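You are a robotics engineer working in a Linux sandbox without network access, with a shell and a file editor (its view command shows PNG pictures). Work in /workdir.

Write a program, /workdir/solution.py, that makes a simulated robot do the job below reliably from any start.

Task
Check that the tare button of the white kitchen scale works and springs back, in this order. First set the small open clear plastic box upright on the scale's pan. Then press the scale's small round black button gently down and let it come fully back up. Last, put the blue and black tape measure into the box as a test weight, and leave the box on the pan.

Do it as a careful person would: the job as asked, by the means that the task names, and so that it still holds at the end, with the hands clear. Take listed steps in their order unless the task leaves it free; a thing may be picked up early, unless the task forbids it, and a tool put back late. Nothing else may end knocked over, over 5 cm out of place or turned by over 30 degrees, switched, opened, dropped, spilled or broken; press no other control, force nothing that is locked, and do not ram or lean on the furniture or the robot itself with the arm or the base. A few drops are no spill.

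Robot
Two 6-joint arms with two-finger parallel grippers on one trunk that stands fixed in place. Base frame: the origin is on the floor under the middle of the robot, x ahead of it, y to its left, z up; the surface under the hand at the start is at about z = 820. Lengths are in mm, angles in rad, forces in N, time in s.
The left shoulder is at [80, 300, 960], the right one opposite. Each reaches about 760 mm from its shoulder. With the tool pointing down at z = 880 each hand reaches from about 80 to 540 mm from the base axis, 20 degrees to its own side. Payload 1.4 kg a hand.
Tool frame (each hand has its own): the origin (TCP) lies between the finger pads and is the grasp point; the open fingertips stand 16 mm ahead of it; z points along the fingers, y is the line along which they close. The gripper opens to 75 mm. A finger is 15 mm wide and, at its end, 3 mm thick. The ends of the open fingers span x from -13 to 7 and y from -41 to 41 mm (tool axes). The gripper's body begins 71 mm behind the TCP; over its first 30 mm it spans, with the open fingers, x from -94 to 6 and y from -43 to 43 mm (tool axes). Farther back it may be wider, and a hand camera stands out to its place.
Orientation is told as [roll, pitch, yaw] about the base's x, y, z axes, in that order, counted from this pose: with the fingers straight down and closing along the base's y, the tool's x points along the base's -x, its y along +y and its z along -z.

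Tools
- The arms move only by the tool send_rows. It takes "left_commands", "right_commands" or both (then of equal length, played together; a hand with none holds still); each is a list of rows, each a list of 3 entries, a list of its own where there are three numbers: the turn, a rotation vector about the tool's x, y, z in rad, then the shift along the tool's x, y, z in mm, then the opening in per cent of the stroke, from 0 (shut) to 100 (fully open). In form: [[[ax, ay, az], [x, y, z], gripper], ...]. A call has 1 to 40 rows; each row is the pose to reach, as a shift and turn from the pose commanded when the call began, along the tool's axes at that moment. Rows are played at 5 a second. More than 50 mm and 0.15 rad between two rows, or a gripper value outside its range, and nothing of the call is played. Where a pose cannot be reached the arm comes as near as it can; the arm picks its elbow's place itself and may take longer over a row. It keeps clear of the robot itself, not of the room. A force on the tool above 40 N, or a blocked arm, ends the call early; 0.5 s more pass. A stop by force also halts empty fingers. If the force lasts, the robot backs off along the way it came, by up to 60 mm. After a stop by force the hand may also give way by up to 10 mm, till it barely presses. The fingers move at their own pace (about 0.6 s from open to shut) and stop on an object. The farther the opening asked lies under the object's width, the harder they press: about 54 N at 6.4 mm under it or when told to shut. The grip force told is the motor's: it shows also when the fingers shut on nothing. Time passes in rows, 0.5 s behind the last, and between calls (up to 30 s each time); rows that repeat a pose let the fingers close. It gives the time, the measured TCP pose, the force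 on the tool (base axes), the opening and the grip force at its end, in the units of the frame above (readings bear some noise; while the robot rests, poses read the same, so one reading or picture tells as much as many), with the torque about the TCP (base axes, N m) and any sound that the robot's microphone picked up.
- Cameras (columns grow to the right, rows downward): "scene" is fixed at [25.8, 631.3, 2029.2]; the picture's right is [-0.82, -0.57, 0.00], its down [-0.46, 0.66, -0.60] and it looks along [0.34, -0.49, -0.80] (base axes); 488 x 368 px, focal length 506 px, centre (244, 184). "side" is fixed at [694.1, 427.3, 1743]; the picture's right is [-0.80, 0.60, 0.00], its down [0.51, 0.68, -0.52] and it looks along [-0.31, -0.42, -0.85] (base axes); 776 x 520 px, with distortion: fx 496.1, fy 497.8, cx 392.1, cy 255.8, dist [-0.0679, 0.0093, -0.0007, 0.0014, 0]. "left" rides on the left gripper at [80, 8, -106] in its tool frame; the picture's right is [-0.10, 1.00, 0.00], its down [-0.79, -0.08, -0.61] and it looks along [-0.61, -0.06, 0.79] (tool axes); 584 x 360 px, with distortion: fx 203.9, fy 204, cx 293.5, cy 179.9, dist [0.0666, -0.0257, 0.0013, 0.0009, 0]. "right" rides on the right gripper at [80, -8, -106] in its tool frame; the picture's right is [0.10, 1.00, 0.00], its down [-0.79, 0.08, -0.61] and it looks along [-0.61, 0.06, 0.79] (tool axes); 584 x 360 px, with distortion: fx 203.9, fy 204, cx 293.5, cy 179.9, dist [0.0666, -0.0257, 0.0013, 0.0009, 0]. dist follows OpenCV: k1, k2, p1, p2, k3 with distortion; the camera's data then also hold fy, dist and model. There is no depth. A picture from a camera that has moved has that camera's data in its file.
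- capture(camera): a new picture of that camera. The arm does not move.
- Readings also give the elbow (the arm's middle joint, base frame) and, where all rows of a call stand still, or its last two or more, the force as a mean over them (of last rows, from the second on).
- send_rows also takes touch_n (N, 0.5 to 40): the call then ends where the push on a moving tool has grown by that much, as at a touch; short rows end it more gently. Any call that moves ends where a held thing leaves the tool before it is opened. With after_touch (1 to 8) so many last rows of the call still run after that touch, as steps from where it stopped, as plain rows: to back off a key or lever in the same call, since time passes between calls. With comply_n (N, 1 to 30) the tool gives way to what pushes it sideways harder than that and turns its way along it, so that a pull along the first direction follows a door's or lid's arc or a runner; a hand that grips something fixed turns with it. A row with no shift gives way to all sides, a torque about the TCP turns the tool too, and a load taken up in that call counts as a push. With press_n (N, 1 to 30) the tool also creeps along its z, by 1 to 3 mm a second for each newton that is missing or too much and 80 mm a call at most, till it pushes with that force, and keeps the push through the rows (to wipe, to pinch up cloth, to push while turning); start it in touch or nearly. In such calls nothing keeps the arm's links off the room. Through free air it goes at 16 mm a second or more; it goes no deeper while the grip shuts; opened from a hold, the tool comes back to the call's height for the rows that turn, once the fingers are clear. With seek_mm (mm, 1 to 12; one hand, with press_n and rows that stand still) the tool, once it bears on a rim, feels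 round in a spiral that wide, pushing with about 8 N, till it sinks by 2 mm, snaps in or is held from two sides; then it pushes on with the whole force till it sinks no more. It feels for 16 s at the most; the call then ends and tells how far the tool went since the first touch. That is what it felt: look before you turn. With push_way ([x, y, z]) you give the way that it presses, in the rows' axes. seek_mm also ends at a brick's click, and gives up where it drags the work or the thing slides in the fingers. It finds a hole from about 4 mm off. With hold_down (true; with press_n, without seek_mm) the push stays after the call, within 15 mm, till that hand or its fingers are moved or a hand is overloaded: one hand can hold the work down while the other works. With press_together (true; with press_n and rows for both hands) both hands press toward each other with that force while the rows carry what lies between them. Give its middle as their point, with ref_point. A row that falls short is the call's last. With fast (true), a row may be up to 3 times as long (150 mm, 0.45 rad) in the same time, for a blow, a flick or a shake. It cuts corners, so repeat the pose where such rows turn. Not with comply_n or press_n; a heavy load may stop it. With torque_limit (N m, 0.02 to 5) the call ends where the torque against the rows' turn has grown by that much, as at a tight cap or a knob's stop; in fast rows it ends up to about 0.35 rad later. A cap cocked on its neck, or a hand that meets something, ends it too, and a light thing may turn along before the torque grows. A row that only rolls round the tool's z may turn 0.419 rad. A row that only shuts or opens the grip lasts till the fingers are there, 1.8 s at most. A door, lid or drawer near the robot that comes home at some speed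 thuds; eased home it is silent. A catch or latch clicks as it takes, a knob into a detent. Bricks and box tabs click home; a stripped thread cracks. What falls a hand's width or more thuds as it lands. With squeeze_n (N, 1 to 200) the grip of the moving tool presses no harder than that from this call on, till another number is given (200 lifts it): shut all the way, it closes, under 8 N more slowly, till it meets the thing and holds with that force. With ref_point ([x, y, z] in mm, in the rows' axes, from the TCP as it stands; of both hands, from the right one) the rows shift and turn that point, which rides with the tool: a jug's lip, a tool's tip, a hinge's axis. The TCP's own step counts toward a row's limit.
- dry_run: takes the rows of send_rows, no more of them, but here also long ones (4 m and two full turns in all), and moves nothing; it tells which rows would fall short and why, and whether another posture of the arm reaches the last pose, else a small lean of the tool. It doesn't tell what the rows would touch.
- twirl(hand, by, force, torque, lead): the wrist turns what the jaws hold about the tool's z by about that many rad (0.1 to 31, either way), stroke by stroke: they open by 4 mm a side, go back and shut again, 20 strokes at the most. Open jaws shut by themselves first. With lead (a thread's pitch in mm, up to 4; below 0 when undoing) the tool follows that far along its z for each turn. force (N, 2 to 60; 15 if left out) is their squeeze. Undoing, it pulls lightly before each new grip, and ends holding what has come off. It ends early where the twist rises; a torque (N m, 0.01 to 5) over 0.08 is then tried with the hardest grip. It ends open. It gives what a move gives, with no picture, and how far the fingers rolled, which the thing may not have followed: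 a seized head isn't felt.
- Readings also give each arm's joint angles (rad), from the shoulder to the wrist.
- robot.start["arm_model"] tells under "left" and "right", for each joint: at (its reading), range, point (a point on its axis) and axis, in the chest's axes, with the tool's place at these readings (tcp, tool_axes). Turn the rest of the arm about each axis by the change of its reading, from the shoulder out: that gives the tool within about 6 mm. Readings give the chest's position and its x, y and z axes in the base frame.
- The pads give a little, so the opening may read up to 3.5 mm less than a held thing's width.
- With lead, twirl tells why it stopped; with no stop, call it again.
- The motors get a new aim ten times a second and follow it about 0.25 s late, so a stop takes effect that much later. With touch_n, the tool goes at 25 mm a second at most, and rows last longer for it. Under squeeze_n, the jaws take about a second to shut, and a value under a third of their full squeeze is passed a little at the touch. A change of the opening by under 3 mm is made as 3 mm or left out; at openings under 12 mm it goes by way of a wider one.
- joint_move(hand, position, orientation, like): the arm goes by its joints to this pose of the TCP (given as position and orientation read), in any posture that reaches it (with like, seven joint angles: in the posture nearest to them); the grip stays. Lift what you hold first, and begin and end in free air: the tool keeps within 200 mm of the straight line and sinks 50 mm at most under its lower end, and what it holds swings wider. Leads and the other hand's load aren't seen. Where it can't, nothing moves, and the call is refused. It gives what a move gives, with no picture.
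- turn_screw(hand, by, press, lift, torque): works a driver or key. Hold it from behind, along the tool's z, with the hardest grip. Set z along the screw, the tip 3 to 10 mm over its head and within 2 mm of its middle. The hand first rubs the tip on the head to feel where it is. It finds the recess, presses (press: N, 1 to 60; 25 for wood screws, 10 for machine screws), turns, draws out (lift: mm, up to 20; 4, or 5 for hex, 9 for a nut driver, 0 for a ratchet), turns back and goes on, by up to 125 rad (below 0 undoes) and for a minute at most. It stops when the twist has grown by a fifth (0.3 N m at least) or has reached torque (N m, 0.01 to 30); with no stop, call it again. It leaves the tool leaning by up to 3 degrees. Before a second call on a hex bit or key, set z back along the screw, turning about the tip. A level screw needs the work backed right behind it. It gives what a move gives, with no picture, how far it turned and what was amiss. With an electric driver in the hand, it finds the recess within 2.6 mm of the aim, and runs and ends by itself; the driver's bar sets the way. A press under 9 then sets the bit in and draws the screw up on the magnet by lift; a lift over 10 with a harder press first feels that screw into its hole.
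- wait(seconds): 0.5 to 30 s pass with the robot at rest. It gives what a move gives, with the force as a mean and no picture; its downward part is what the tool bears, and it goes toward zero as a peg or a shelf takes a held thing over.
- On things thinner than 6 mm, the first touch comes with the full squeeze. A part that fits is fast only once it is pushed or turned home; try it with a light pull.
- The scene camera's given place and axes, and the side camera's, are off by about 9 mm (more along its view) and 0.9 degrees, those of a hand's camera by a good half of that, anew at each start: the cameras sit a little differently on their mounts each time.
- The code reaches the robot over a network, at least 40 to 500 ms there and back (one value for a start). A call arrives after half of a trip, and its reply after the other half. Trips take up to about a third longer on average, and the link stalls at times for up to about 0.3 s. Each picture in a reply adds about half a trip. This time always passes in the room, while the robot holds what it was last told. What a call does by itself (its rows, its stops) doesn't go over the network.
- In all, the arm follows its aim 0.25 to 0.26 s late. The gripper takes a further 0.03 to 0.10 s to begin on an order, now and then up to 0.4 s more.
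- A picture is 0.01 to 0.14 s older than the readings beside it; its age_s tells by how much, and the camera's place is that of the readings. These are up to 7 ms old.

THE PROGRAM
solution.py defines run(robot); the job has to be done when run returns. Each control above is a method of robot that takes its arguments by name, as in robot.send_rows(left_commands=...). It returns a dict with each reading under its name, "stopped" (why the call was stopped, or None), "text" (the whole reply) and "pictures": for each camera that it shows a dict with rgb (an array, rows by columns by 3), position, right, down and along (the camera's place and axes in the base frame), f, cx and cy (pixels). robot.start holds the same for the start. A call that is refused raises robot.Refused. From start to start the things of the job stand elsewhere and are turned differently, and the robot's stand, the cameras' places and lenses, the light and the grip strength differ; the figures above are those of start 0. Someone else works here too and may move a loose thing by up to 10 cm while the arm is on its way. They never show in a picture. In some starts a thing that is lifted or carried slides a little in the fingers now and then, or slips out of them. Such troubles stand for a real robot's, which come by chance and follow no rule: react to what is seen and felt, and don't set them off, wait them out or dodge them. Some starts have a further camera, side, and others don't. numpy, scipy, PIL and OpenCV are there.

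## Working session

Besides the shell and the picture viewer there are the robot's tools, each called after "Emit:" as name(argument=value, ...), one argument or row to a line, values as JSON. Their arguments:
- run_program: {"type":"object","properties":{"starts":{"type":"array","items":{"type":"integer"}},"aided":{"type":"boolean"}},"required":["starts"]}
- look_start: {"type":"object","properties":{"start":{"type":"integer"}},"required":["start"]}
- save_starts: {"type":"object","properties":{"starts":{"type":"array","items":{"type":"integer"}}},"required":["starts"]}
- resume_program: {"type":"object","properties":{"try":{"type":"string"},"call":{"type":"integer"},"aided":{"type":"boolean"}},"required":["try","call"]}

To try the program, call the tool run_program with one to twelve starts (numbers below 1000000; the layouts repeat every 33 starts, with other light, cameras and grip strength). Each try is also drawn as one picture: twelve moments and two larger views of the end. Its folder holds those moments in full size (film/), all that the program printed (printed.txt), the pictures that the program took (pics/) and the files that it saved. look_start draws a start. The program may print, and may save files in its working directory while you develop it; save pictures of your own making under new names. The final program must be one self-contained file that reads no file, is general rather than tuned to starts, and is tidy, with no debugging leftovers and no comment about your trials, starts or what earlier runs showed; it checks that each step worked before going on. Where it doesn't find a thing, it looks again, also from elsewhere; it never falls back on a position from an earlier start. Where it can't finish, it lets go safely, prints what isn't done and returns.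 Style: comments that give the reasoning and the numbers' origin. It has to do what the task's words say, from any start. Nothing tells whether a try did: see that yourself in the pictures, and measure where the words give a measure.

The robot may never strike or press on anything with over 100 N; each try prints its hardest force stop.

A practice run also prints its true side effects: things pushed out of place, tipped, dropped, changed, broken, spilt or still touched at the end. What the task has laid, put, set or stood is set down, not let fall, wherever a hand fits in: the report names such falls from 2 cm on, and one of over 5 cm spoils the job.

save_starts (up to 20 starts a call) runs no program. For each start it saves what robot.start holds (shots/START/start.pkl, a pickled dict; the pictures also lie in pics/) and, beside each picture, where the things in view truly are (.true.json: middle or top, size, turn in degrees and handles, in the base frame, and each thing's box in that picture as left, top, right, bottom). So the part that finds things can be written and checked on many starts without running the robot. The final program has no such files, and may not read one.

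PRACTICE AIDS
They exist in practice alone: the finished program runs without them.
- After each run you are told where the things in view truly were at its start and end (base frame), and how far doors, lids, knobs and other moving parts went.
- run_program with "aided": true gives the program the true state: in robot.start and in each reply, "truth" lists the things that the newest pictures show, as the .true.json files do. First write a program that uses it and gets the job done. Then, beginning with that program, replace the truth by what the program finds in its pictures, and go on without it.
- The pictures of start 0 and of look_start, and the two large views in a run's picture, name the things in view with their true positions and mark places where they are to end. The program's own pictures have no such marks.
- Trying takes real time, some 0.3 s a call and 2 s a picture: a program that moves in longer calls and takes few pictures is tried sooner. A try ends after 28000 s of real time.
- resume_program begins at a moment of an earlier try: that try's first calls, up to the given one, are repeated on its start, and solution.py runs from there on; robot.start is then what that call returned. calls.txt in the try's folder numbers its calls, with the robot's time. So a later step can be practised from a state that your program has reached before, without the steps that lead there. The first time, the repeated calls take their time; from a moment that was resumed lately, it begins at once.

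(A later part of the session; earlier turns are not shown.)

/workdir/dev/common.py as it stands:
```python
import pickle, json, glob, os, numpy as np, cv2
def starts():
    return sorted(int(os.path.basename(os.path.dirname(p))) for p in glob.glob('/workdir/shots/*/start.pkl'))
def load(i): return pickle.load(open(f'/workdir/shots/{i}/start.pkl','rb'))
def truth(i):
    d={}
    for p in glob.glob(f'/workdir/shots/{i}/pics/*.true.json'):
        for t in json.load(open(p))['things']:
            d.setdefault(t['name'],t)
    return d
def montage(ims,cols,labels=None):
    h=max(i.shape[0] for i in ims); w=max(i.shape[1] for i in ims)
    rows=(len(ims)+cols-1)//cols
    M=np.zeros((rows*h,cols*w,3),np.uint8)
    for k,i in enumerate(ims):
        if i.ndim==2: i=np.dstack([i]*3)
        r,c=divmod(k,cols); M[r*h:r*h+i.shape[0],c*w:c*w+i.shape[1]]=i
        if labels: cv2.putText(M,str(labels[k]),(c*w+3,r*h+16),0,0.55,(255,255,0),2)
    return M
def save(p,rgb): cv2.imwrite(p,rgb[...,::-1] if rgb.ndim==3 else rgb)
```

View /workdir/dev/m0.png

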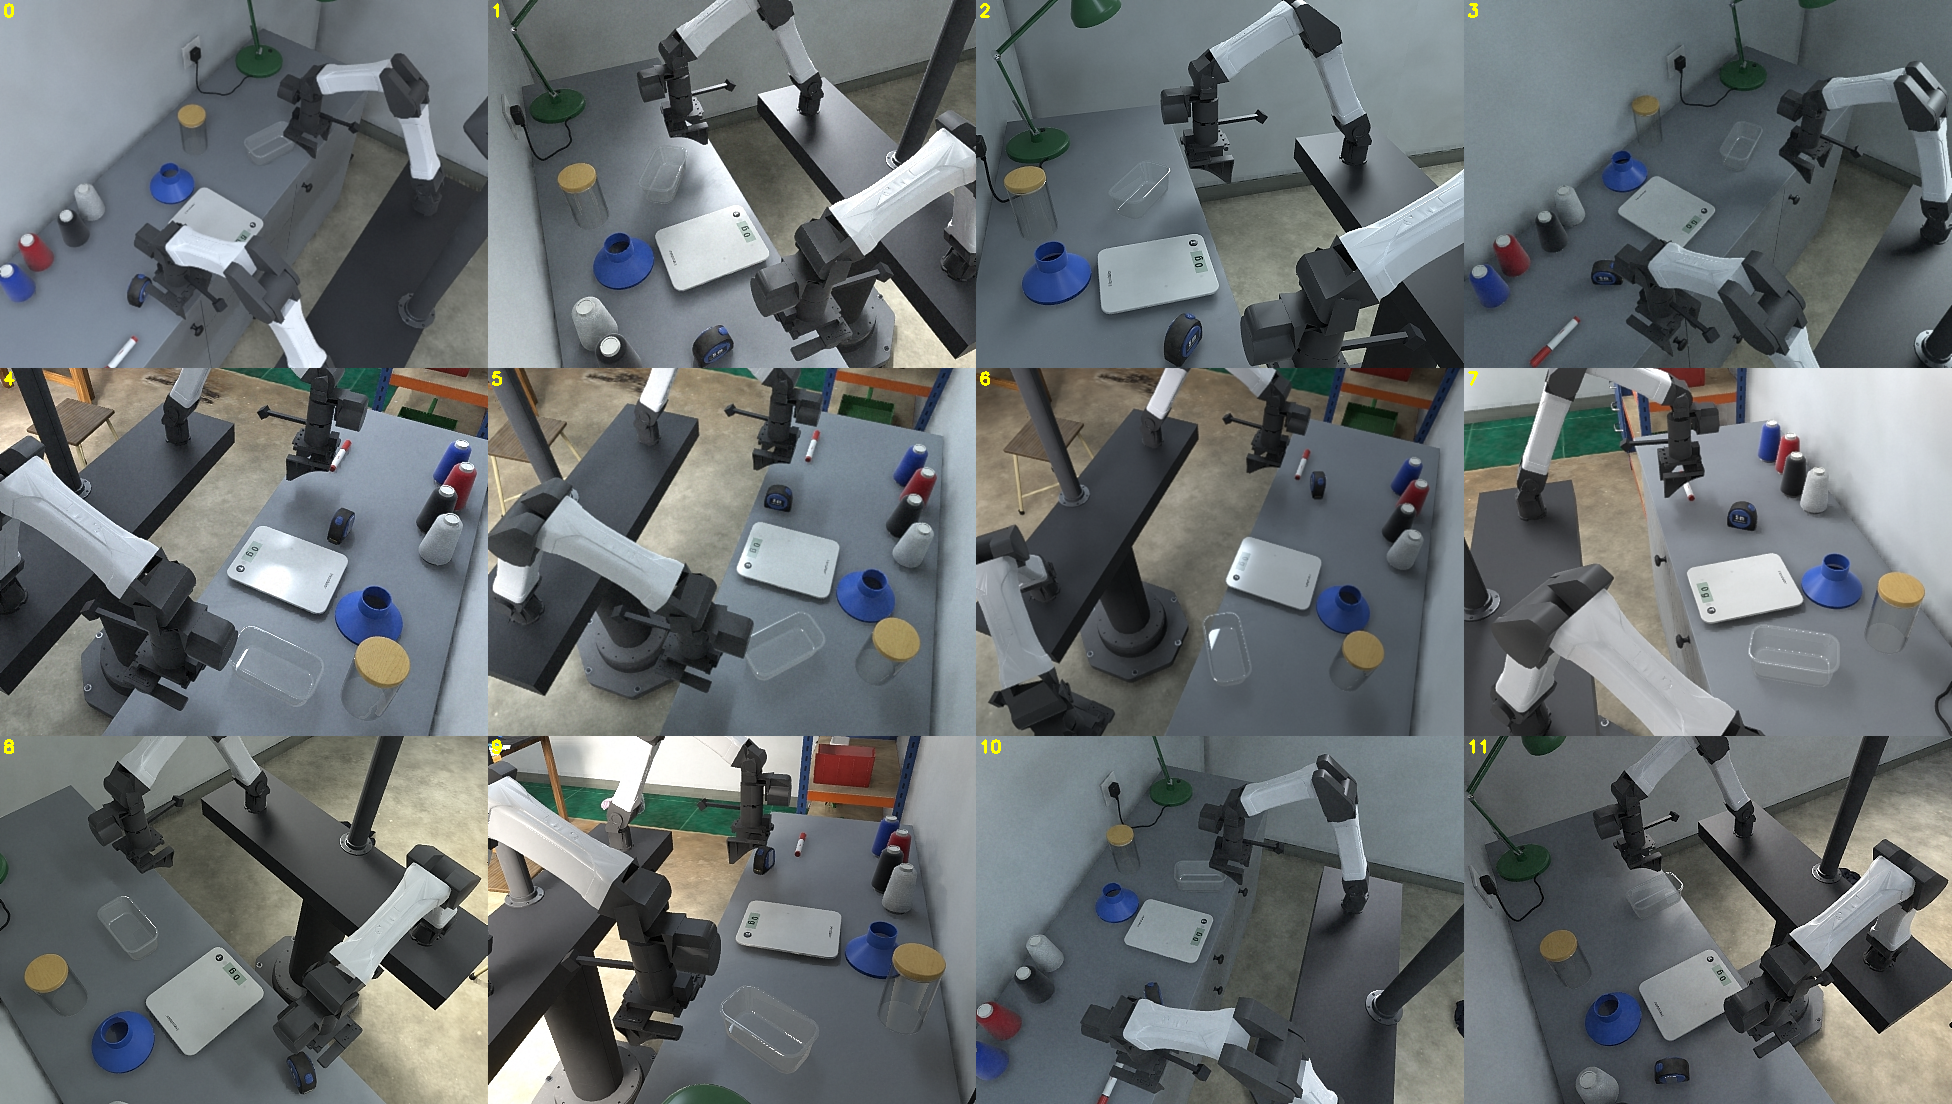

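View /workdir/dev/m1.png

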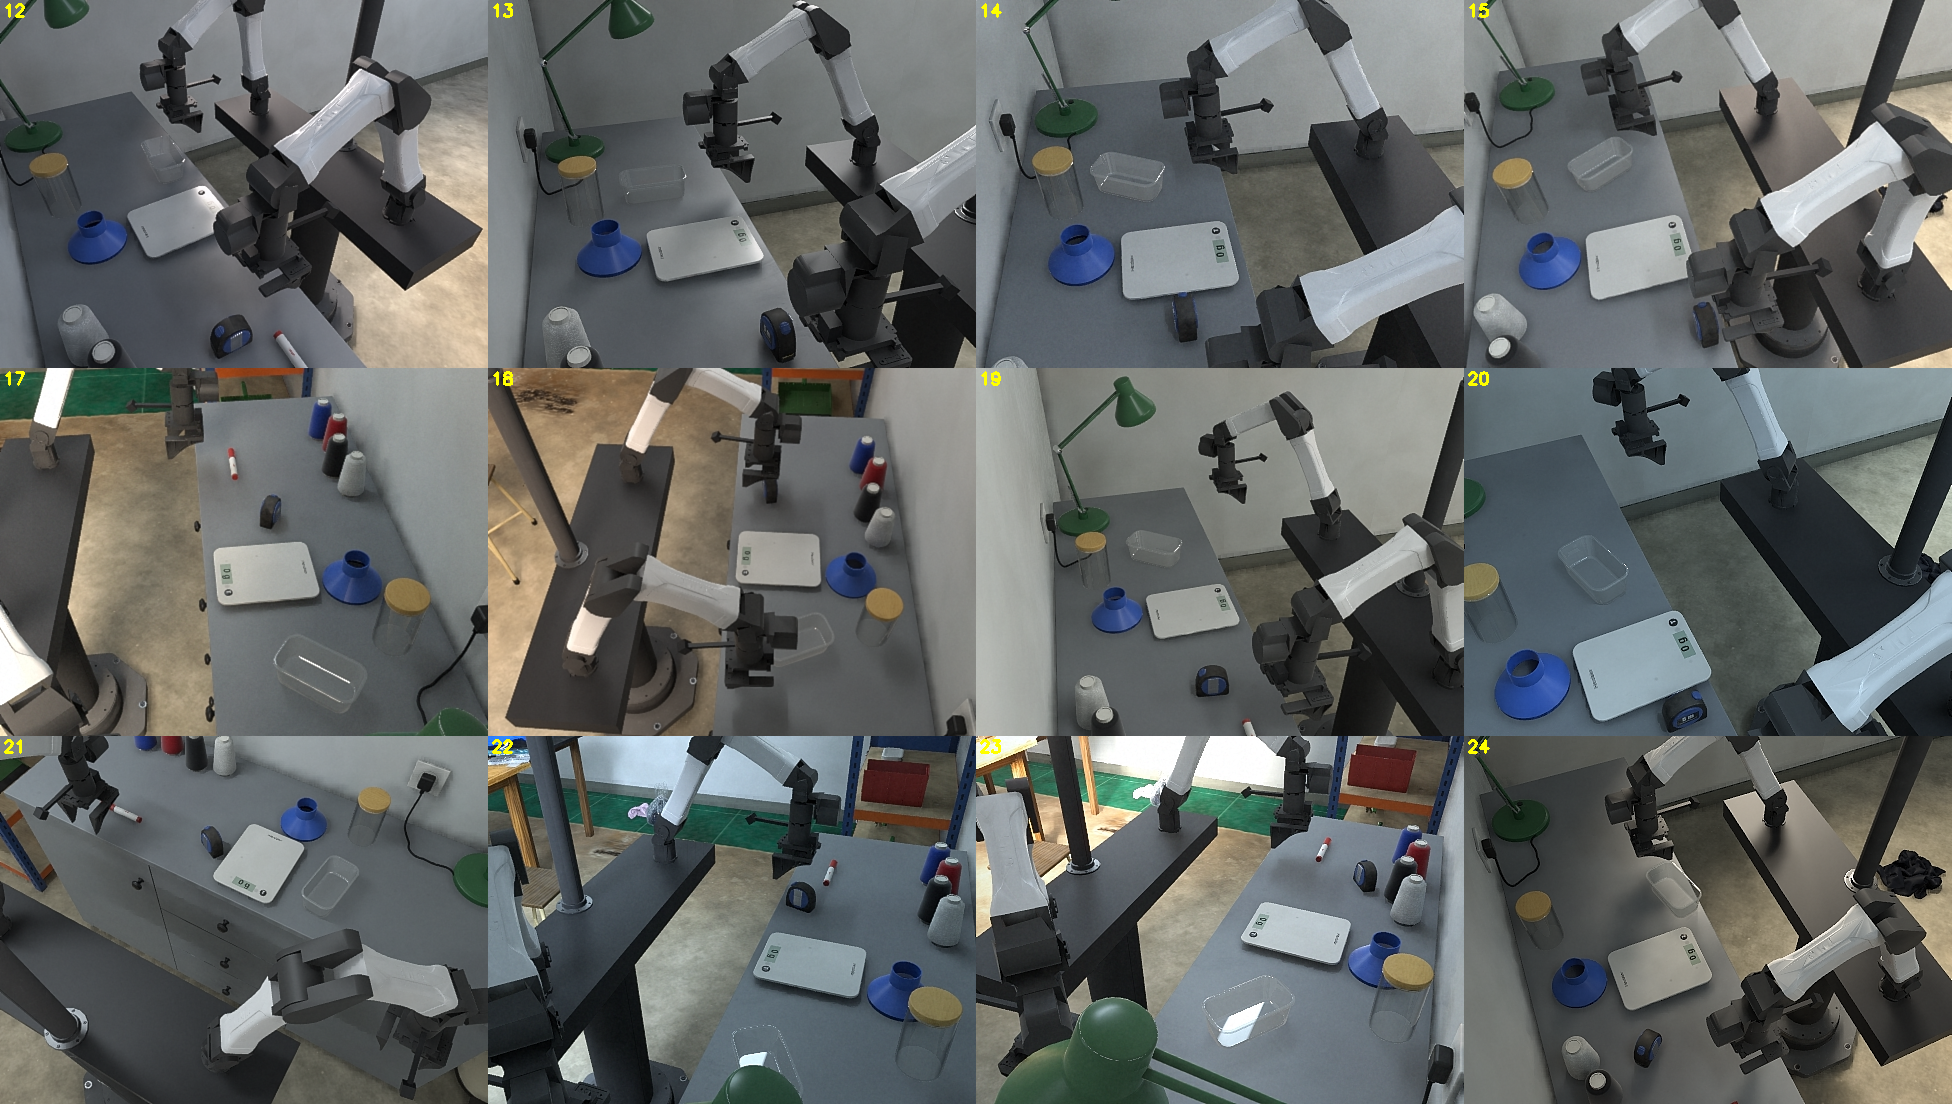

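View /workdir/dev/m2.png

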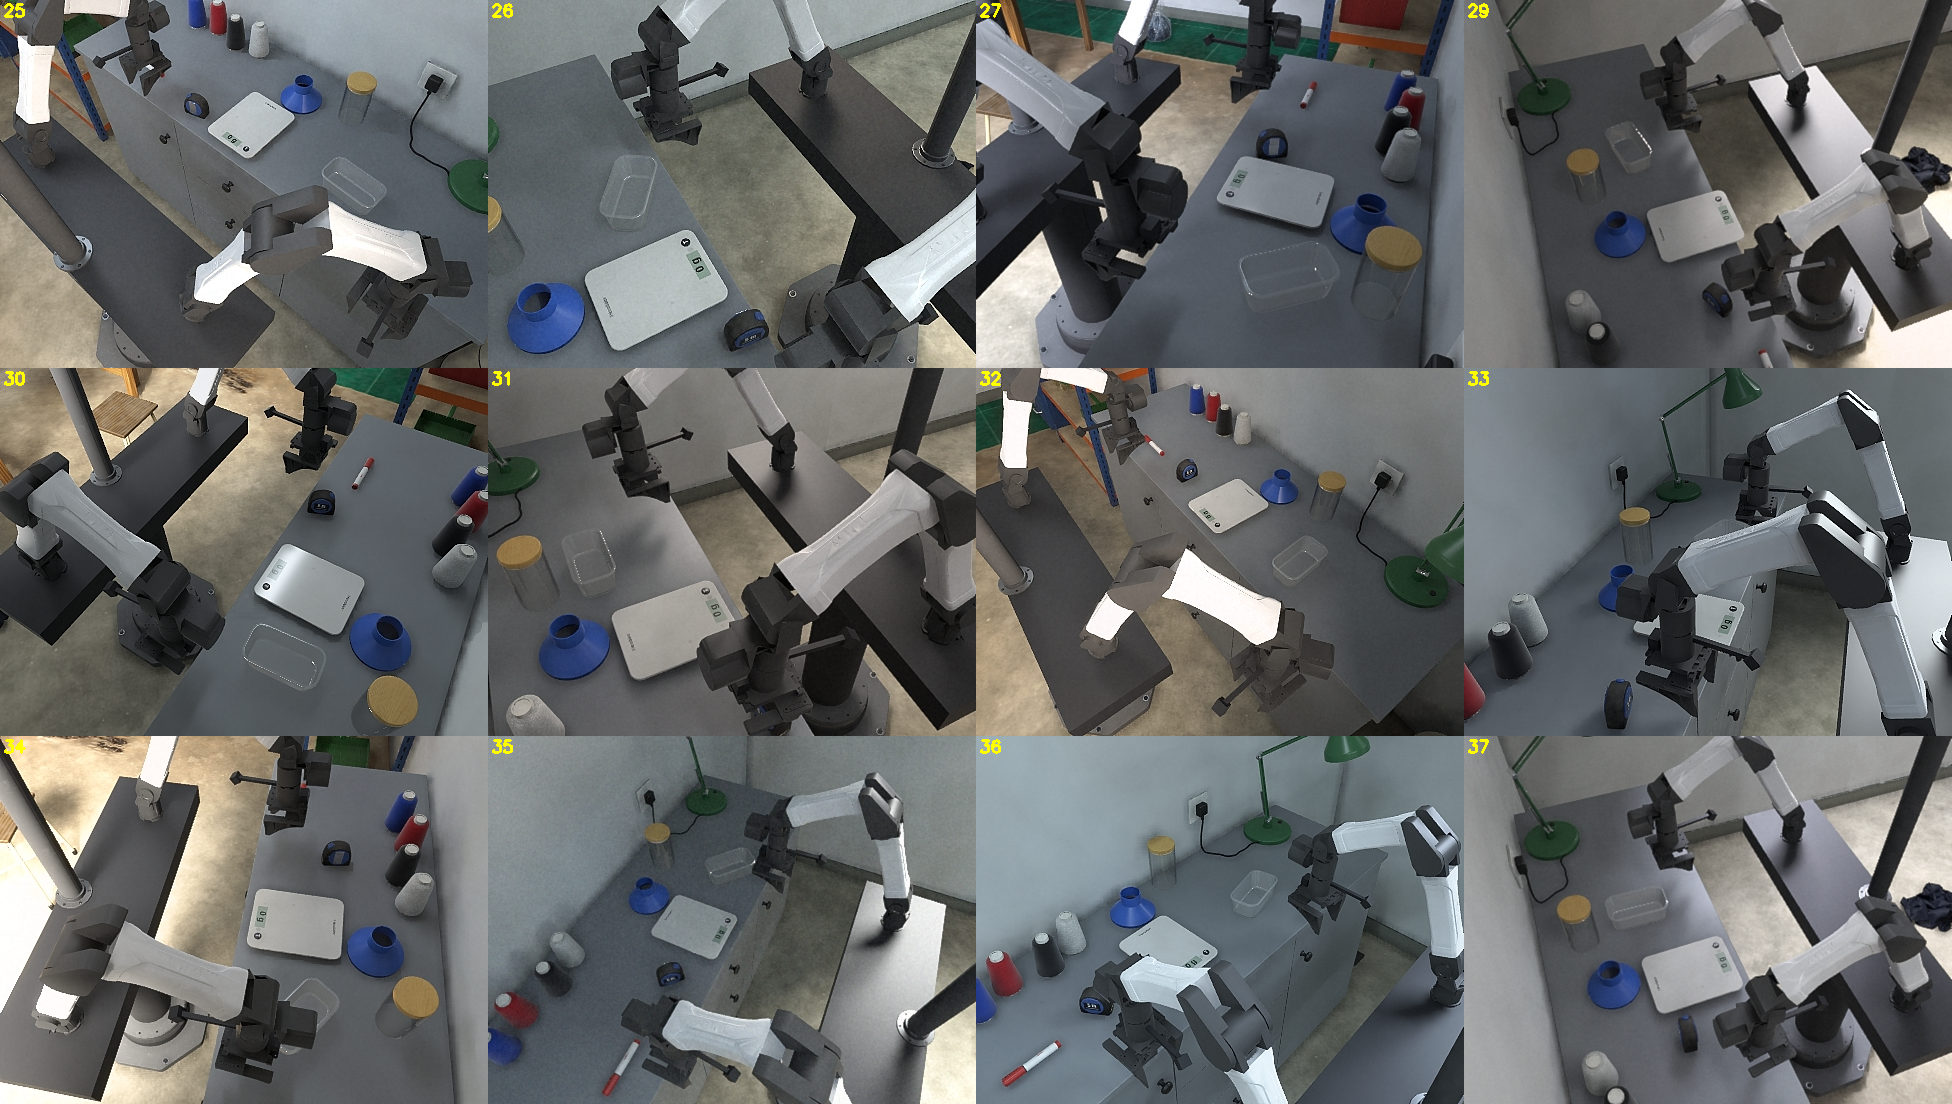

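```bash
cd /workdir/dev; pip list 2>/dev/null | head -40; which gcc g++ cc; python3 - <<'E'
from common import *
def crop(i,cam,name,pad=15,S=480):
    im=load(i)['pictures'][cam]['rgb']
    for t in json.load(open(f'/workdir/shots/{i}/pics/000_{cam}.true.json'))['things']:
        if t['name']==name:
            l,tp,r,b=t['box']; cx,cy=(l+r)/2,(tp+b)/2; h=max(r-l,b-tp)/2+pad
            M=np.array([[S/2/h,0,S/2-cx*S/2/h],[0,S/2/h,S/2-cy*S/2/h]])
            return cv2.warpAffine(im,M,(S,S),flags=cv2.INTER_CUBIC)
    return np.zeros((S,S,3),np.uint8)
ims=[crop(i,'scene','small lidded box') for i in (4,7,9,14)]+[crop(i,'scene','tape measure') for i in (2,12,13,26)]+[crop(i,'scene','kitchen scale') for i in (2,26)]
im=load(1)['pictures']['scene']['rgb']; ims.append(cv2.resize(im[20:160,130:270],(480,480),interpolation=cv2.INTER_CUBIC))
im=load(2)['pictures']['scene']['rgb']; ims.append(cv2.resize(im[50:190,170:310],(480,480),interpolation=cv2.INTER_CUBIC))
save('z.png',montage(ims,4))
ims=[];lab=[]
for i in (0,1,11,12,15,24):
    for c in('left','right'): ims.append(load(i)['pictures'][c]['rgb']); lab.append(f'{i}{c}')
save('z2.png',montage(ims,3,lab))
E
```

```text
which: no gcc in (/usr/local/sbin:/usr/local/bin:/usr/sbin:/usr/bin:/sbin:/bin)
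which: no g++ in (/usr/local/sbin:/usr/local/bin:/usr/sbin:/usr/bin:/sbin:/bin)
which: no cc in (/usr/local/sbin:/usr/local/bin:/usr/sbin:/usr/bin:/sbin:/bin)
```

View /workdir/dev/z.png

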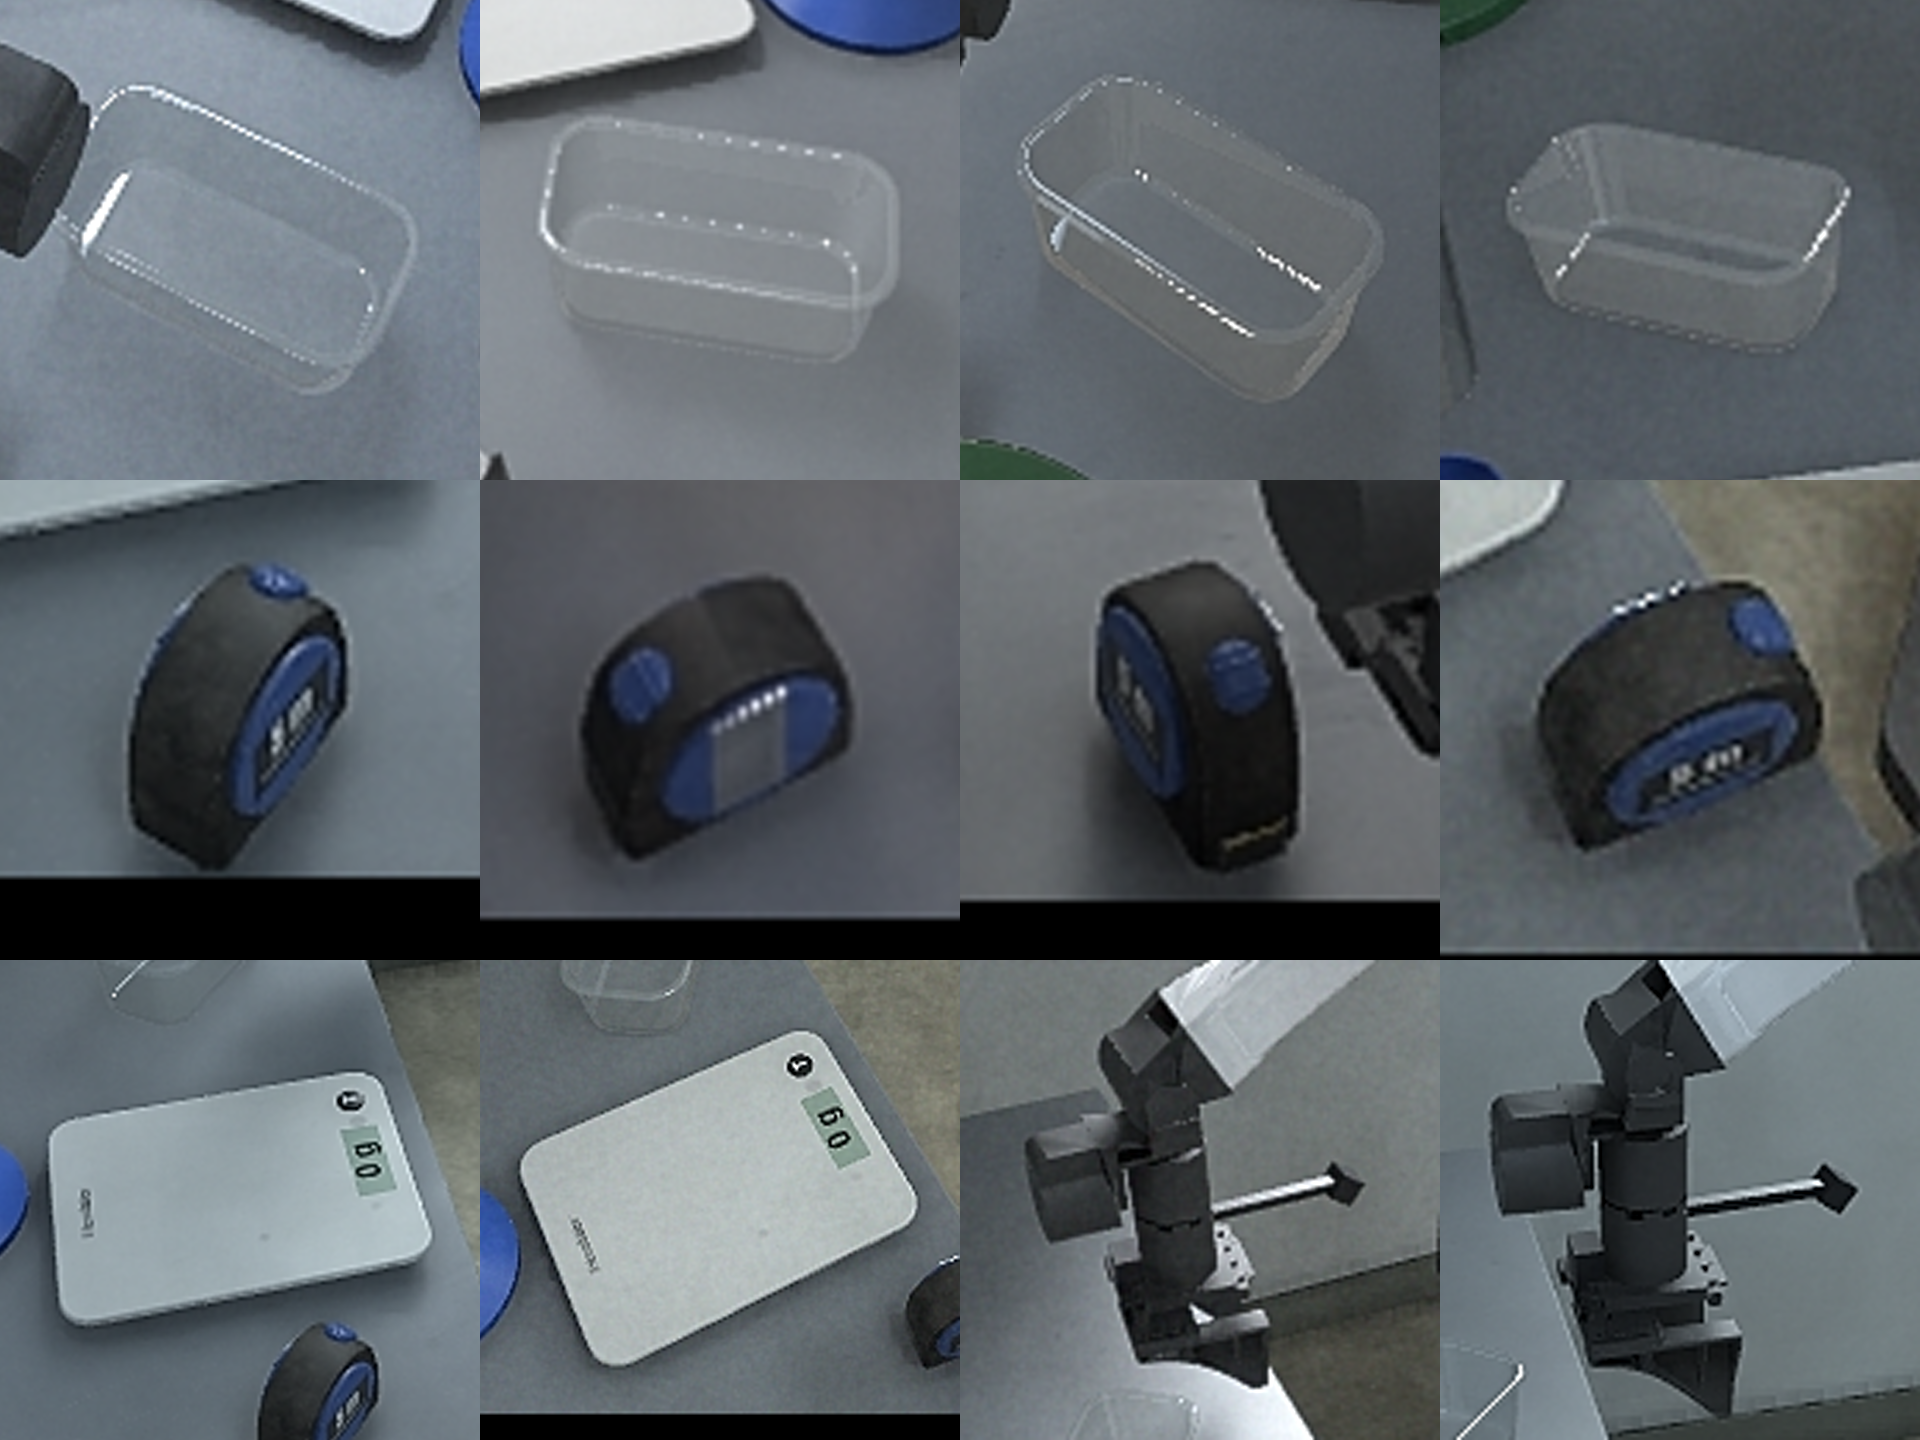

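View /workdir/dev/z2.png

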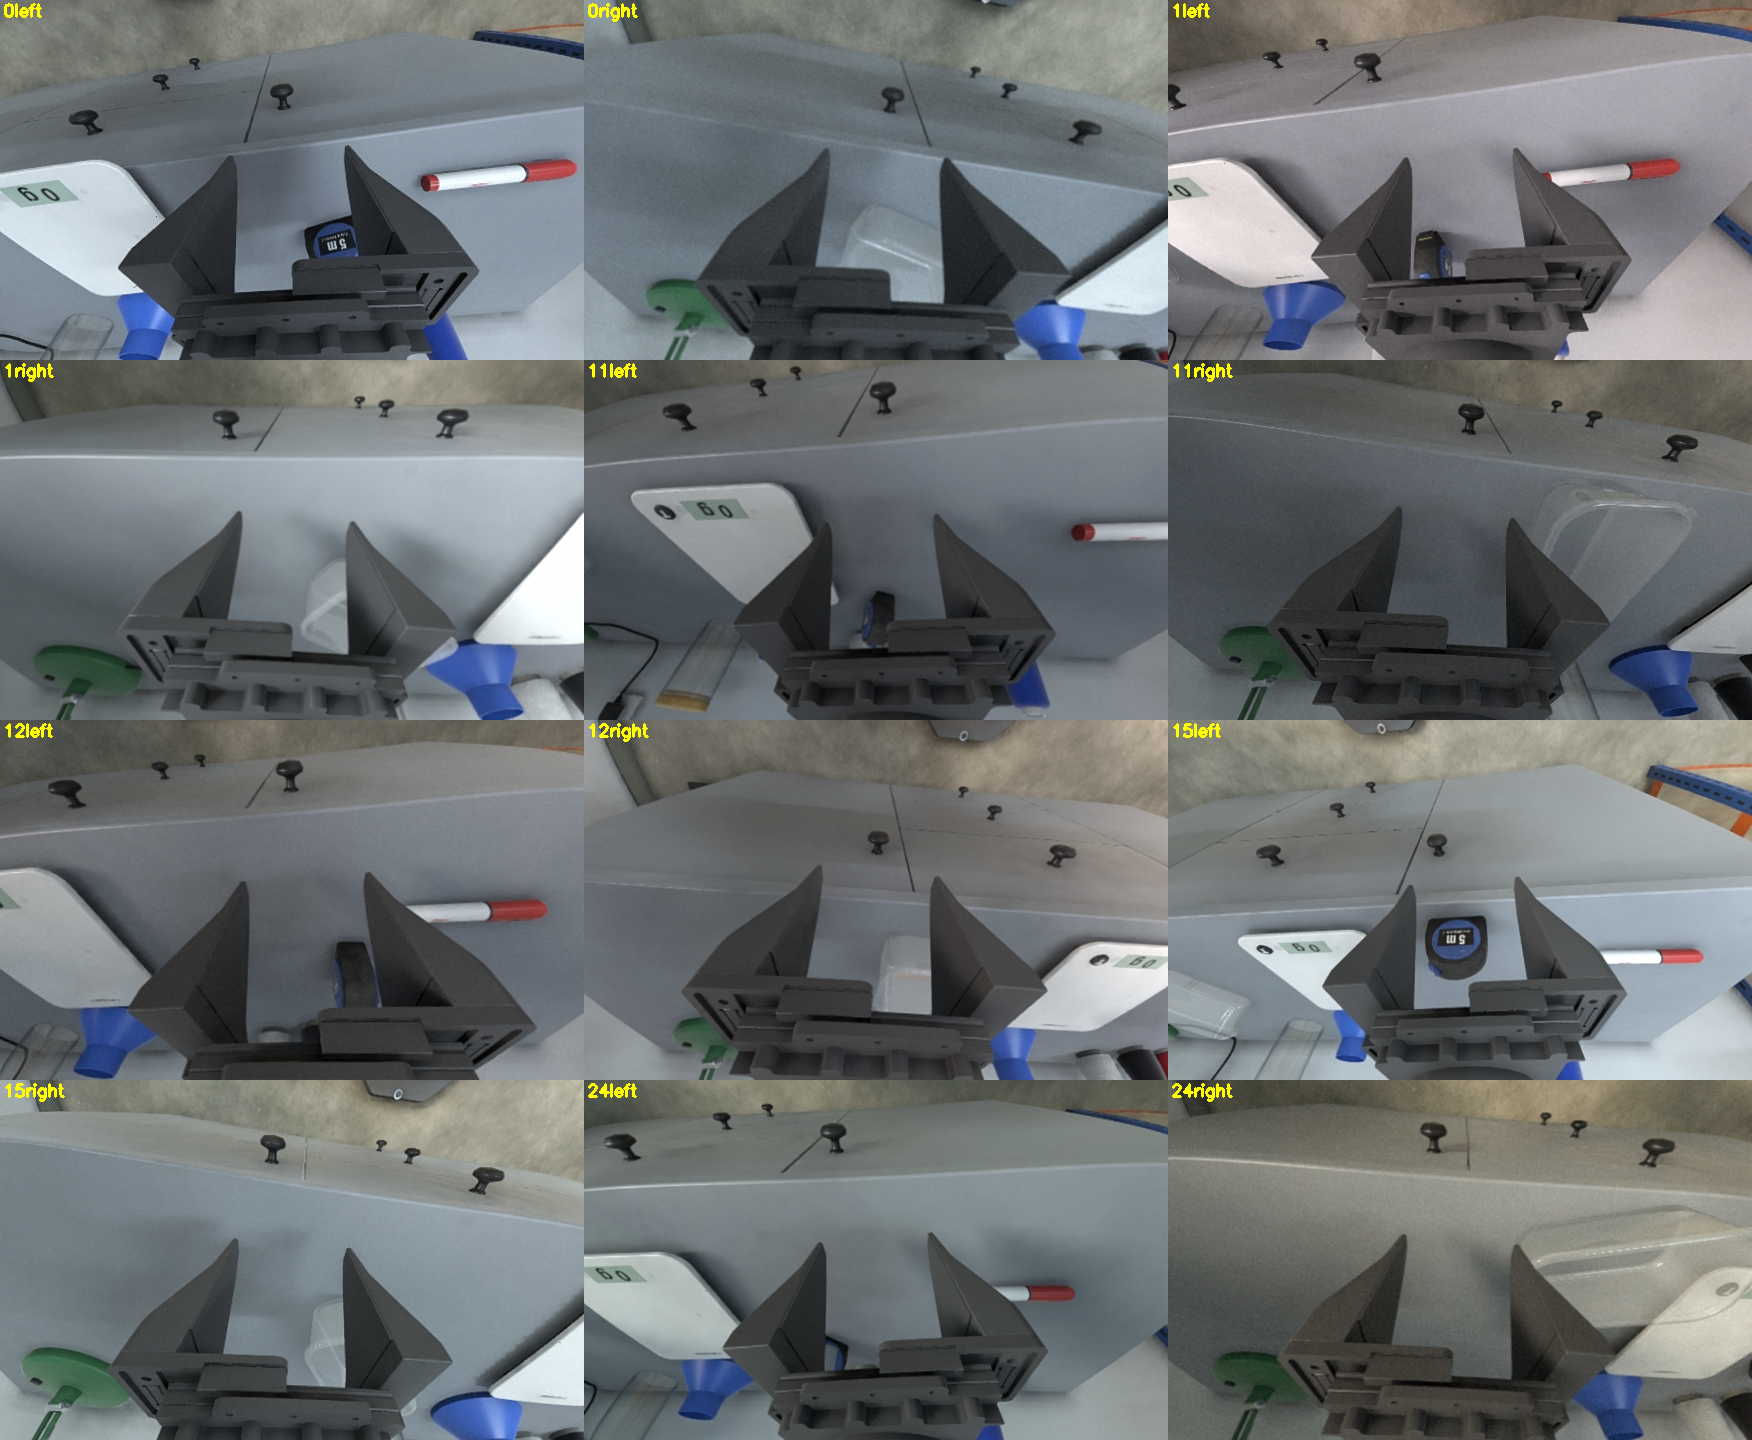

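```bash
cd /workdir/dev; python3 - <<'E'
from common import *
np.set_printoptions(precision=3,suppress=True,linewidth=200)
for i in starts():
    s=load(i);t=truth(i)
    p=s['pictures']['left']
    from scipy.spatial.transform import Rotation as Ro
    R=Ro.from_euler('xyz',s['left_orientation']).as_matrix()@np.diag([-1,1,-1.])
    c=R.T@(p['position']-np.array(s['left_position'])); al=R.T@p['along']
    pan=np.array(t['kitchen scale pan']['top'])
    rel=lambda n:(np.array(t[n]['centre'])-pan)[:2] if n in t else None
    print(i,p['rgb'].shape,p['f'],c,al,s['pictures']['scene']['rgb'].shape,s['pictures']['scene']['f'],'funnel',rel('wide funnel'),'jar',rel('glass storage jar'),'pen',rel('marker pen'), 'drawer',rel('top packing chest drawer'), s['right_position'])
names=set()
for i in starts(): names|=set(truth(i))
print(names)
for i in (0,1,2):
  for c in ('scene','side','left','right'):
    for t in json.load(open(f'/workdir/shots/{i}/pics/000_{c}.true.json'))['things']:
        if 'lamp' in t['name'] or 'chest' in t['name']: print(i,c,t)
E
python3 -c "import torch" ; python3 -c "import sklearn"; python3 -c "import matplotlib"; python3 -c "import numba"
```

```text
0 (360, 584, 3) 203.9 [  80.471    6.929 -106.387] [-0.611 -0.06   0.789] (368, 488, 3) 505.5 funnel [172. -40.] jar [ 212. -200.] pen [-48. 430.] drawer [ 60. -70.] [397.6, -301.3, 884.3]
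1 (360, 584, 3) 203.9 [  79.586    6.906 -106.952] [-0.609 -0.06   0.791] (368, 488, 3) 417.2 funnel [172. -40.] jar [ 212. -200.] pen [-48. 430.] drawer [  17. -126.] [397.8, -301.1, 884.4]
2 (360, 584, 3) 203.9 [  79.689    6.992 -106.655] [-0.608 -0.059  0.791] (368, 488, 3) 488.5 funnel [172. -40.] jar [ 212. -200.] pen [-48. 430.] drawer [17. 10.] [397.8, -303.0, 884.4]
3 (360, 584, 3) 203.9 [  80.401    8.496 -106.752] [-0.61  -0.061  0.79 ] (368, 488, 3) 496.9 funnel None jar None pen [-48. 430.] drawer [-55. -70.] [395.7, -299.8, 884.2]
4 (360, 584, 3) 203.9 [  78.844    8.932 -106.465] [-0.609 -0.06   0.791] (368, 488, 3) 445.6 funnel [172. -40.] jar [ 212. -200.] pen [-48. 430.] drawer [ 17. -42.] [399.1, -299.9, 884.2]
5 (360, 584, 3) 203.9 [  80.668    8.023 -107.02 ] [-0.61  -0.059  0.791] (368, 488, 3) 411.3 funnel [172. -40.] jar [ 212. -200.] pen [-48. 430.] drawer [  17. -129.] [398.1, -299.4, 884.3]
6 (360, 584, 3) 203.9 [  78.98     9.026 -106.844] [-0.609 -0.059  0.791] (368, 488, 3) 423.3 funnel None jar None pen [-48. 430.] drawer None [295.0, -565.8, 886.6]
7 (360, 584, 3) 203.9 [  78.453    8.539 -106.779] [-0.611 -0.059  0.789] (368, 488, 3) 505.5 funnel None jar None pen [-48. 430.] drawer [17. 15.] [272.9, -587.7, 886.6]
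8 (360, 584, 3) 203.9 [  79.457    6.623 -106.537] [-0.609 -0.06   0.791] (368, 488, 3) 413.5 funnel [172. -40.] jar [ 212. -200.] pen [-48. 430.] drawer [  17. -125.] [398.4, -299.7, 884.3]
9 (360, 584, 3) 203.9 [  78.462    7.03  -106.925] [-0.61  -0.058  0.791] (368, 488, 3) 436.3 funnel None jar None pen [-48. 430.] drawer [-16. -70.] [394.0, -299.9, 884.2]
10 (360, 584, 3) 203.9 [  79.035    7.019 -106.467] [-0.609 -0.06   0.791] (368, 488, 3) 362.0 funnel [172. -40.] jar [ 212. -200.] pen [-48. 430.] drawer [ 17. -36.] [396.8, -300.3, 884.5]
11 (360, 584, 3) 203.9 [  78.531    8.006 -106.751] [-0.609 -0.059  0.791] (368, 488, 3) 352.4 funnel [172. -40.] jar [ 212. -200.] pen [-48. 430.] drawer [  17. -126.] [396.6, -302.5, 884.0]
12 (360, 584, 3) 203.9 [  79.987    7.147 -106.713] [-0.609 -0.06   0.791] (368, 488, 3) 371.7 funnel [172. -40.] jar [ 212. -200.] pen [-48. 430.] drawer [ 17. -20.] [306.5, -298.4, 884.4]
13 (360, 584, 3) 203.9 [  79.855    7.095 -106.666] [-0.609 -0.06   0.791] (368, 488, 3) 484.1 funnel [172. -40.] jar [ 212. -200.] pen [-48. 430.] drawer [17. -3.] [397.8, -303.2, 884.5]
14 (360, 584, 3) 203.9 [  80.224    8.018 -106.611] [-0.609 -0.06   0.791] (368, 488, 3) 505.5 funnel [172. -40.] jar [ 212. -200.] pen [-48. 430.] drawer [17. 17.] [399.7, -298.8, 884.3]
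15 (360, 584, 3) 203.9 [  80.176    8.166 -106.505] [-0.608 -0.06   0.792] (368, 488, 3) 417.6 funnel [172. -40.] jar [ 212. -200.] pen [-48. 430.] drawer [  17. -132.] [399.7, -298.6, 884.8]
17 (360, 584, 3) 203.9 [  78.602    7.618 -106.879] [-0.61 -0.06  0.79] (368, 488, 3) 505.5 funnel None jar None pen [-48. 430.] drawer None [233.1, -609.6, 883.5]
18 (360, 584, 3) 203.9 [  79.156    8.483 -106.525] [-0.609 -0.061  0.79 ] (368, 488, 3) 505.5 funnel [172. -40.] jar [ 212. -200.] pen [-48. 430.] drawer [  17. -140.] [396.9, -300.8, 884.3]
19 (360, 584, 3) 203.9 [  79.982    6.952 -106.797] [-0.611 -0.06   0.79 ] (368, 488, 3) 505.5 funnel None jar None pen [-48. 430.] drawer None [257.9, -595.2, 882.4]
20 (360, 584, 3) 203.9 [  79.49     8.848 -106.96 ] [-0.608 -0.061  0.791] (368, 488, 3) 505.5 funnel None jar None pen [-48. 430.] drawer None [276.2, -585.3, 885.9]
21 (360, 584, 3) 203.9 [  79.873    8.334 -106.866] [-0.609 -0.057  0.791] (368, 488, 3) 447.8 funnel None jar None pen [-48. 430.] drawer None [235.4, -606.2, 884.4]
22 (360, 584, 3) 203.9 [  79.169    6.667 -106.602] [-0.61  -0.058  0.79 ] (368, 488, 3) 505.5 funnel None jar None pen [-48. 430.] drawer None [276.0, -580.4, 886.4]
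23 (360, 584, 3) 203.9 [  78.781    7.314 -106.925] [-0.609 -0.06   0.791] (368, 488, 3) 484.3 funnel None jar None pen [-48. 430.] drawer None [283.4, -576.4, 887.9]
24 (360, 584, 3) 203.9 [  78.267    7.81  -106.995] [-0.608 -0.061  0.792] (368, 488, 3) 505.5 funnel [172. -40.] jar [ 212. -200.] pen [-48. 430.] drawer [-20. -70.] [397.4, -302.2, 885.1]
25 (360, 584, 3) 203.9 [  80.41     7.43  -106.711] [-0.609 -0.06   0.791] (368, 488, 3) 398.9 funnel None jar None pen [-48. 430.] drawer None [261.5, -595.0, 886.0]
26 (360, 584, 3) 203.9 [  78.461    8.642 -106.978] [-0.609 -0.059  0.791] (368, 488, 3) 505.5 funnel None jar [ 212. -200.] pen [-48. 430.] drawer None [396.3, -299.6, 884.2]
27 (360, 584, 3) 203.9 [  79.936    8.313 -106.923] [-0.608 -0.057  0.792] (368, 488, 3) 450.7 funnel None jar [ 212. -200.] pen [-48. 430.] drawer [-20. -70.] [395.0, -299.6, 884.1]
29 (360, 584, 3) 203.9 [  78.914    7.987 -106.801] [-0.61  -0.058  0.79 ] (368, 488, 3) 505.5 funnel [172. -40.] jar [ 212. -200.] pen [-48. 430.] drawer [ 64. -70.] [398.1, -300.1, 884.4]
30 (360, 584, 3) 203.9 [  79.502    9.057 -106.966] [-0.608 -0.061  0.792] (368, 488, 3) 387.5 funnel None jar [ 212. -200.] pen [-48. 430.] drawer [ 17. -32.] [398.6, -303.3, 884.3]
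31 (360, 584, 3) 203.9 [  80.22     8.253 -106.72 ] [-0.611 -0.062  0.789] (368, 488, 3) 461.0 funnel [172. -40.] jar [ 212. -200.] pen [-48. 430.] drawer [  17. -115.] [398.9, -303.3, 884.9]
32 (360, 584, 3) 203.9 [  78.341    7.22  -106.809] [-0.608 -0.06   0.792] (368, 488, 3) 359.6 funnel None jar None pen [-48. 430.] drawer None [253.9, -598.0, 881.7]
33 (360, 584, 3) 203.9 [  79.638    6.606 -106.994] [-0.61  -0.059  0.79 ] (368, 488, 3) 426.3 funnel [172. -40.] jar [ 212. -200.] pen [-48. 430.] drawer [ 60. -70.] [397.9, -300.8, 884.5]
34 (360, 584, 3) 203.9 [  79.856    7.107 -106.835] [-0.609 -0.062  0.791] (368, 488, 3) 413.1 funnel [172. -40.] jar [ 212. -200.] pen [-48. 430.] drawer [  17. -126.] [397.9, -299.7, 884.5]
35 (360, 584, 3) 203.9 [  79.7      8.553 -106.762] [-0.61  -0.059  0.79 ] (368, 488, 3) 349.2 funnel [172. -40.] jar [ 212. -200.] pen [-48. 430.] drawer [17. 10.] [397.9, -298.4, 884.7]
36 (360, 584, 3) 203.9 [  80.334    7.94  -106.786] [-0.608 -0.06   0.791] (368, 488, 3) 505.5 funnel None jar None pen [-48. 430.] drawer [-55. -70.] [396.2, -299.7, 884.0]
37 (360, 584, 3) 203.9 [  78.981    8.454 -106.599] [-0.61  -0.061  0.79 ] (368, 488, 3) 505.5 funnel [172. -40.] jar [ 212. -200.] pen [-48. 430.] drawer [ 17. -42.] [398.8, -299.7, 884.3]
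38 (360, 584, 3) 203.9 [  78.308    8.422 -106.9  ] [-0.61  -0.061  0.79 ] (368, 488, 3) 505.5 funnel [172. -40.] jar [ 212. -200.] pen [-48. 430.] drawer [  17. -129.] [398.0, -299.6, 884.3]
39 (360, 584, 3) 203.9 [  80.187    9.047 -106.7  ] [-0.609 -0.062  0.791] (368, 488, 3) 335.6 funnel None jar None pen [-48. 430.] drawer None [294.8, -565.4, 887.0]
{'marker pen', 'desk lamp plug', 'tape measure', 'top packing chest drawer', 'desk lamp', 'lid', 'small lidded box', 'thread cone', 'kitchen scale pan', 'glass storage jar', 'desk lamp cord', 'wide funnel', 'kitchen scale tare button', 'kitchen scale'}
0 scene {'name': 'top packing chest drawer', 'centre': [585.0, 0.0, 644.0], 'handles': [[404.0, 0.0, 677.0]], 'moves': 'slides', 'axis': [-1.0, 0.0, 0.0], 'now': 0.0, 'shut_open': [0.0, 368.0], 'box': [200, 180, 297, 328]}
0 scene {'name': 'desk lamp cord', 'centre': [829.0, -377.0, 848.0], 'corners': [[768.0, -496.0, 828.0], [768.0, -496.0, 828.0], [880.0, -325.0, 872.0], [876.0, -325.0, 844.0]], 'top_z': 950.0, 'box': [196, 64, 253, 96]}
0 side {'name': 'top packing chest drawer', 'centre': [585.0, 0.0, 644.0], 'handles': [[404.0, 0.0, 677.0]], 'moves': 'slides', 'axis': [-1.0, 0.0, 0.0], 'now': 0.0, 'shut_open': [0.0, 368.0]}
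0 side {'name': 'desk lamp cord', 'centre': [829.0, -377.0, 848.0], 'corners': [[768.0, -496.0, 828.0], [768.0, -496.0, 828.0], [880.0, -325.0, 872.0], [876.0, -325.0, 844.0]], 'top_z': 950.0, 'box': [88, 206, 148, 282]}
0 left {'name': 'top packing chest drawer', 'centre': [585.0, 0.0, 644.0], 'handles': [[404.0, 0.0, 677.0]], 'moves': 'slides', 'axis': [-1.0, 0.0, 0.0], 'now': 0.0, 'shut_open': [0.0, 368.0], 'box': [-48, 91, 261, 185]}
0 left {'name': 'desk lamp cord', 'centre': [829.0, -377.0, 848.0], 'corners': [[768.0, -496.0, 828.0], [768.0, -496.0, 828.0], [880.0, -325.0, 872.0], [876.0, -325.0, 844.0]], 'top_z': 950.0, 'box': [-25, 323, 59, 402]}
0 right {'name': 'top packing chest drawer', 'centre': [585.0, 0.0, 644.0], 'handles': [[404.0, 0.0, 677.0]], 'moves': 'slides', 'axis': [-1.0, 0.0, 0.0], 'now': 0.0, 'shut_open': [0.0, 368.0], 'box': [328, 95, 639, 196]}
0 right {'name': 'desk lamp cord', 'centre': [829.0, -377.0, 848.0], 'corners': [[768.0, -496.0, 828.0], [768.0, -496.0, 828.0], [880.0, -325.0, 872.0], [876.0, -325.0, 844.0]], 'top_z': 950.0}
1 scene {'name': 'top packing chest drawer', 'centre': [535.0, -100.0, 644.0], 'handles': [[354.0, -100.0, 677.0]], 'moves': 'slides', 'axis': [-1.0, 0.0, 0.0], 'now': 0.0, 'shut_open': [0.0, 368.0]}
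1 scene {'name': 'desk lamp cord', 'centre': [779.0, -477.0, 848.0], 'corners': [[718.0, -596.0, 828.0], [718.0, -596.0, 828.0], [830.0, -425.0, 872.0], [826.0, -425.0, 844.0]], 'top_z': 950.0, 'box': [35, 116, 84, 161]}
1 side {'name': 'top packing chest drawer', 'centre': [535.0, -100.0, 644.0], 'handles': [[354.0, -100.0, 677.0]], 'moves': 'slides', 'axis': [-1.0, 0.0, 0.0], 'now': 0.0, 'shut_open': [0.0, 368.0]}
1 side {'name': 'desk lamp cord', 'centre': [779.0, -477.0, 848.0], 'corners': [[718.0, -596.0, 828.0], [718.0, -596.0, 828.0], [830.0, -425.0, 872.0], [826.0, -425.0, 844.0]], 'top_z': 950.0}
1 left {'name': 'top packing chest drawer', 'centre': [535.0, -100.0, 644.0], 'handles': [[354.0, -100.0, 677.0]], 'moves': 'slides', 'axis': [-1.0, 0.0, 0.0], 'now': 0.0, 'shut_open': [0.0, 368.0], 'box': [-47, 67, 197, 140]}
1 left {'name': 'desk lamp cord', 'centre': [779.0, -477.0, 848.0], 'corners': [[718.0, -596.0, 828.0], [718.0, -596.0, 828.0], [830.0, -425.0, 872.0], [826.0, -425.0, 844.0]], 'top_z': 950.0, 'box': [-31, 310, 21, 392]}
1 right {'name': 'top packing chest drawer', 'centre': [535.0, -100.0, 644.0], 'handles': [[354.0, -100.0, 677.0]], 'moves': 'slides', 'axis': [-1.0, 0.0, 0.0], 'now': 0.0, 'shut_open': [0.0, 368.0], 'box': [257, 51, 632, 100]}
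1 right {'name': 'desk lamp cord', 'centre': [779.0, -477.0, 848.0], 'corners': [[718.0, -596.0, 828.0], [718.0, -596.0, 828.0], [830.0, -425.0, 872.0], [826.0, -425.0, 844.0]], 'top_z': 950.0, 'box': [124, 304, 143, 311]}
2 scene {'name': 'top packing chest drawer', 'centre': [635.0, -50.0, 644.0], 'handles': [[454.0, -50.0, 677.0]], 'moves': 'slides', 'axis': [-1.0, 0.0, 0.0], 'now': 0.0, 'shut_open': [0.0, 368.0]}
2 side {'name': 'top packing chest drawer', 'centre': [635.0, -50.0, 644.0], 'handles': [[454.0, -50.0, 677.0]], 'moves': 'slides', 'axis': [-1.0, 0.0, 0.0], 'now': 0.0, 'shut_open': [0.0, 368.0], 'box': [374, 307, 399, 469]}
2 left {'name': 'top packing chest drawer', 'centre': [635.0, -50.0, 644.0], 'handles': [[454.0, -50.0, 677.0]], 'moves': 'slides', 'axis': [-1.0, 0.0, 0.0], 'now': 0.0, 'shut_open': [0.0, 368.0], 'box': [-48, 114, 244, 212]}
2 right {'name': 'top packing chest drawer', 'centre': [635.0, -50.0, 644.0], 'handles': [[454.0, -50.0, 677.0]], 'moves': 'slides', 'axis': [-1.0, 0.0, 0.0], 'now': 0.0, 'shut_open': [0.0, 368.0], 'box': [294, 114, 634, 201]}Traceback (most recent call last):
  File "<string>", line 1, in <module>
    import torch
ModuleNotFoundError: No module named 'torch'
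Traceback (most recent call last):
  File "<string>", line 1, in <module>
    import sklearn
ModuleNotFoundError: No module named 'sklearn'
Traceback (most recent call last):
  File "<string>", line 1, in <module>
    import matplotlib
ModuleNotFoundError: No module named 'matplotlib'
Traceback (most recent call last):
  File "<string>", line 1, in <module>
    import numba
ModuleNotFoundError: No module named 'numba'
```

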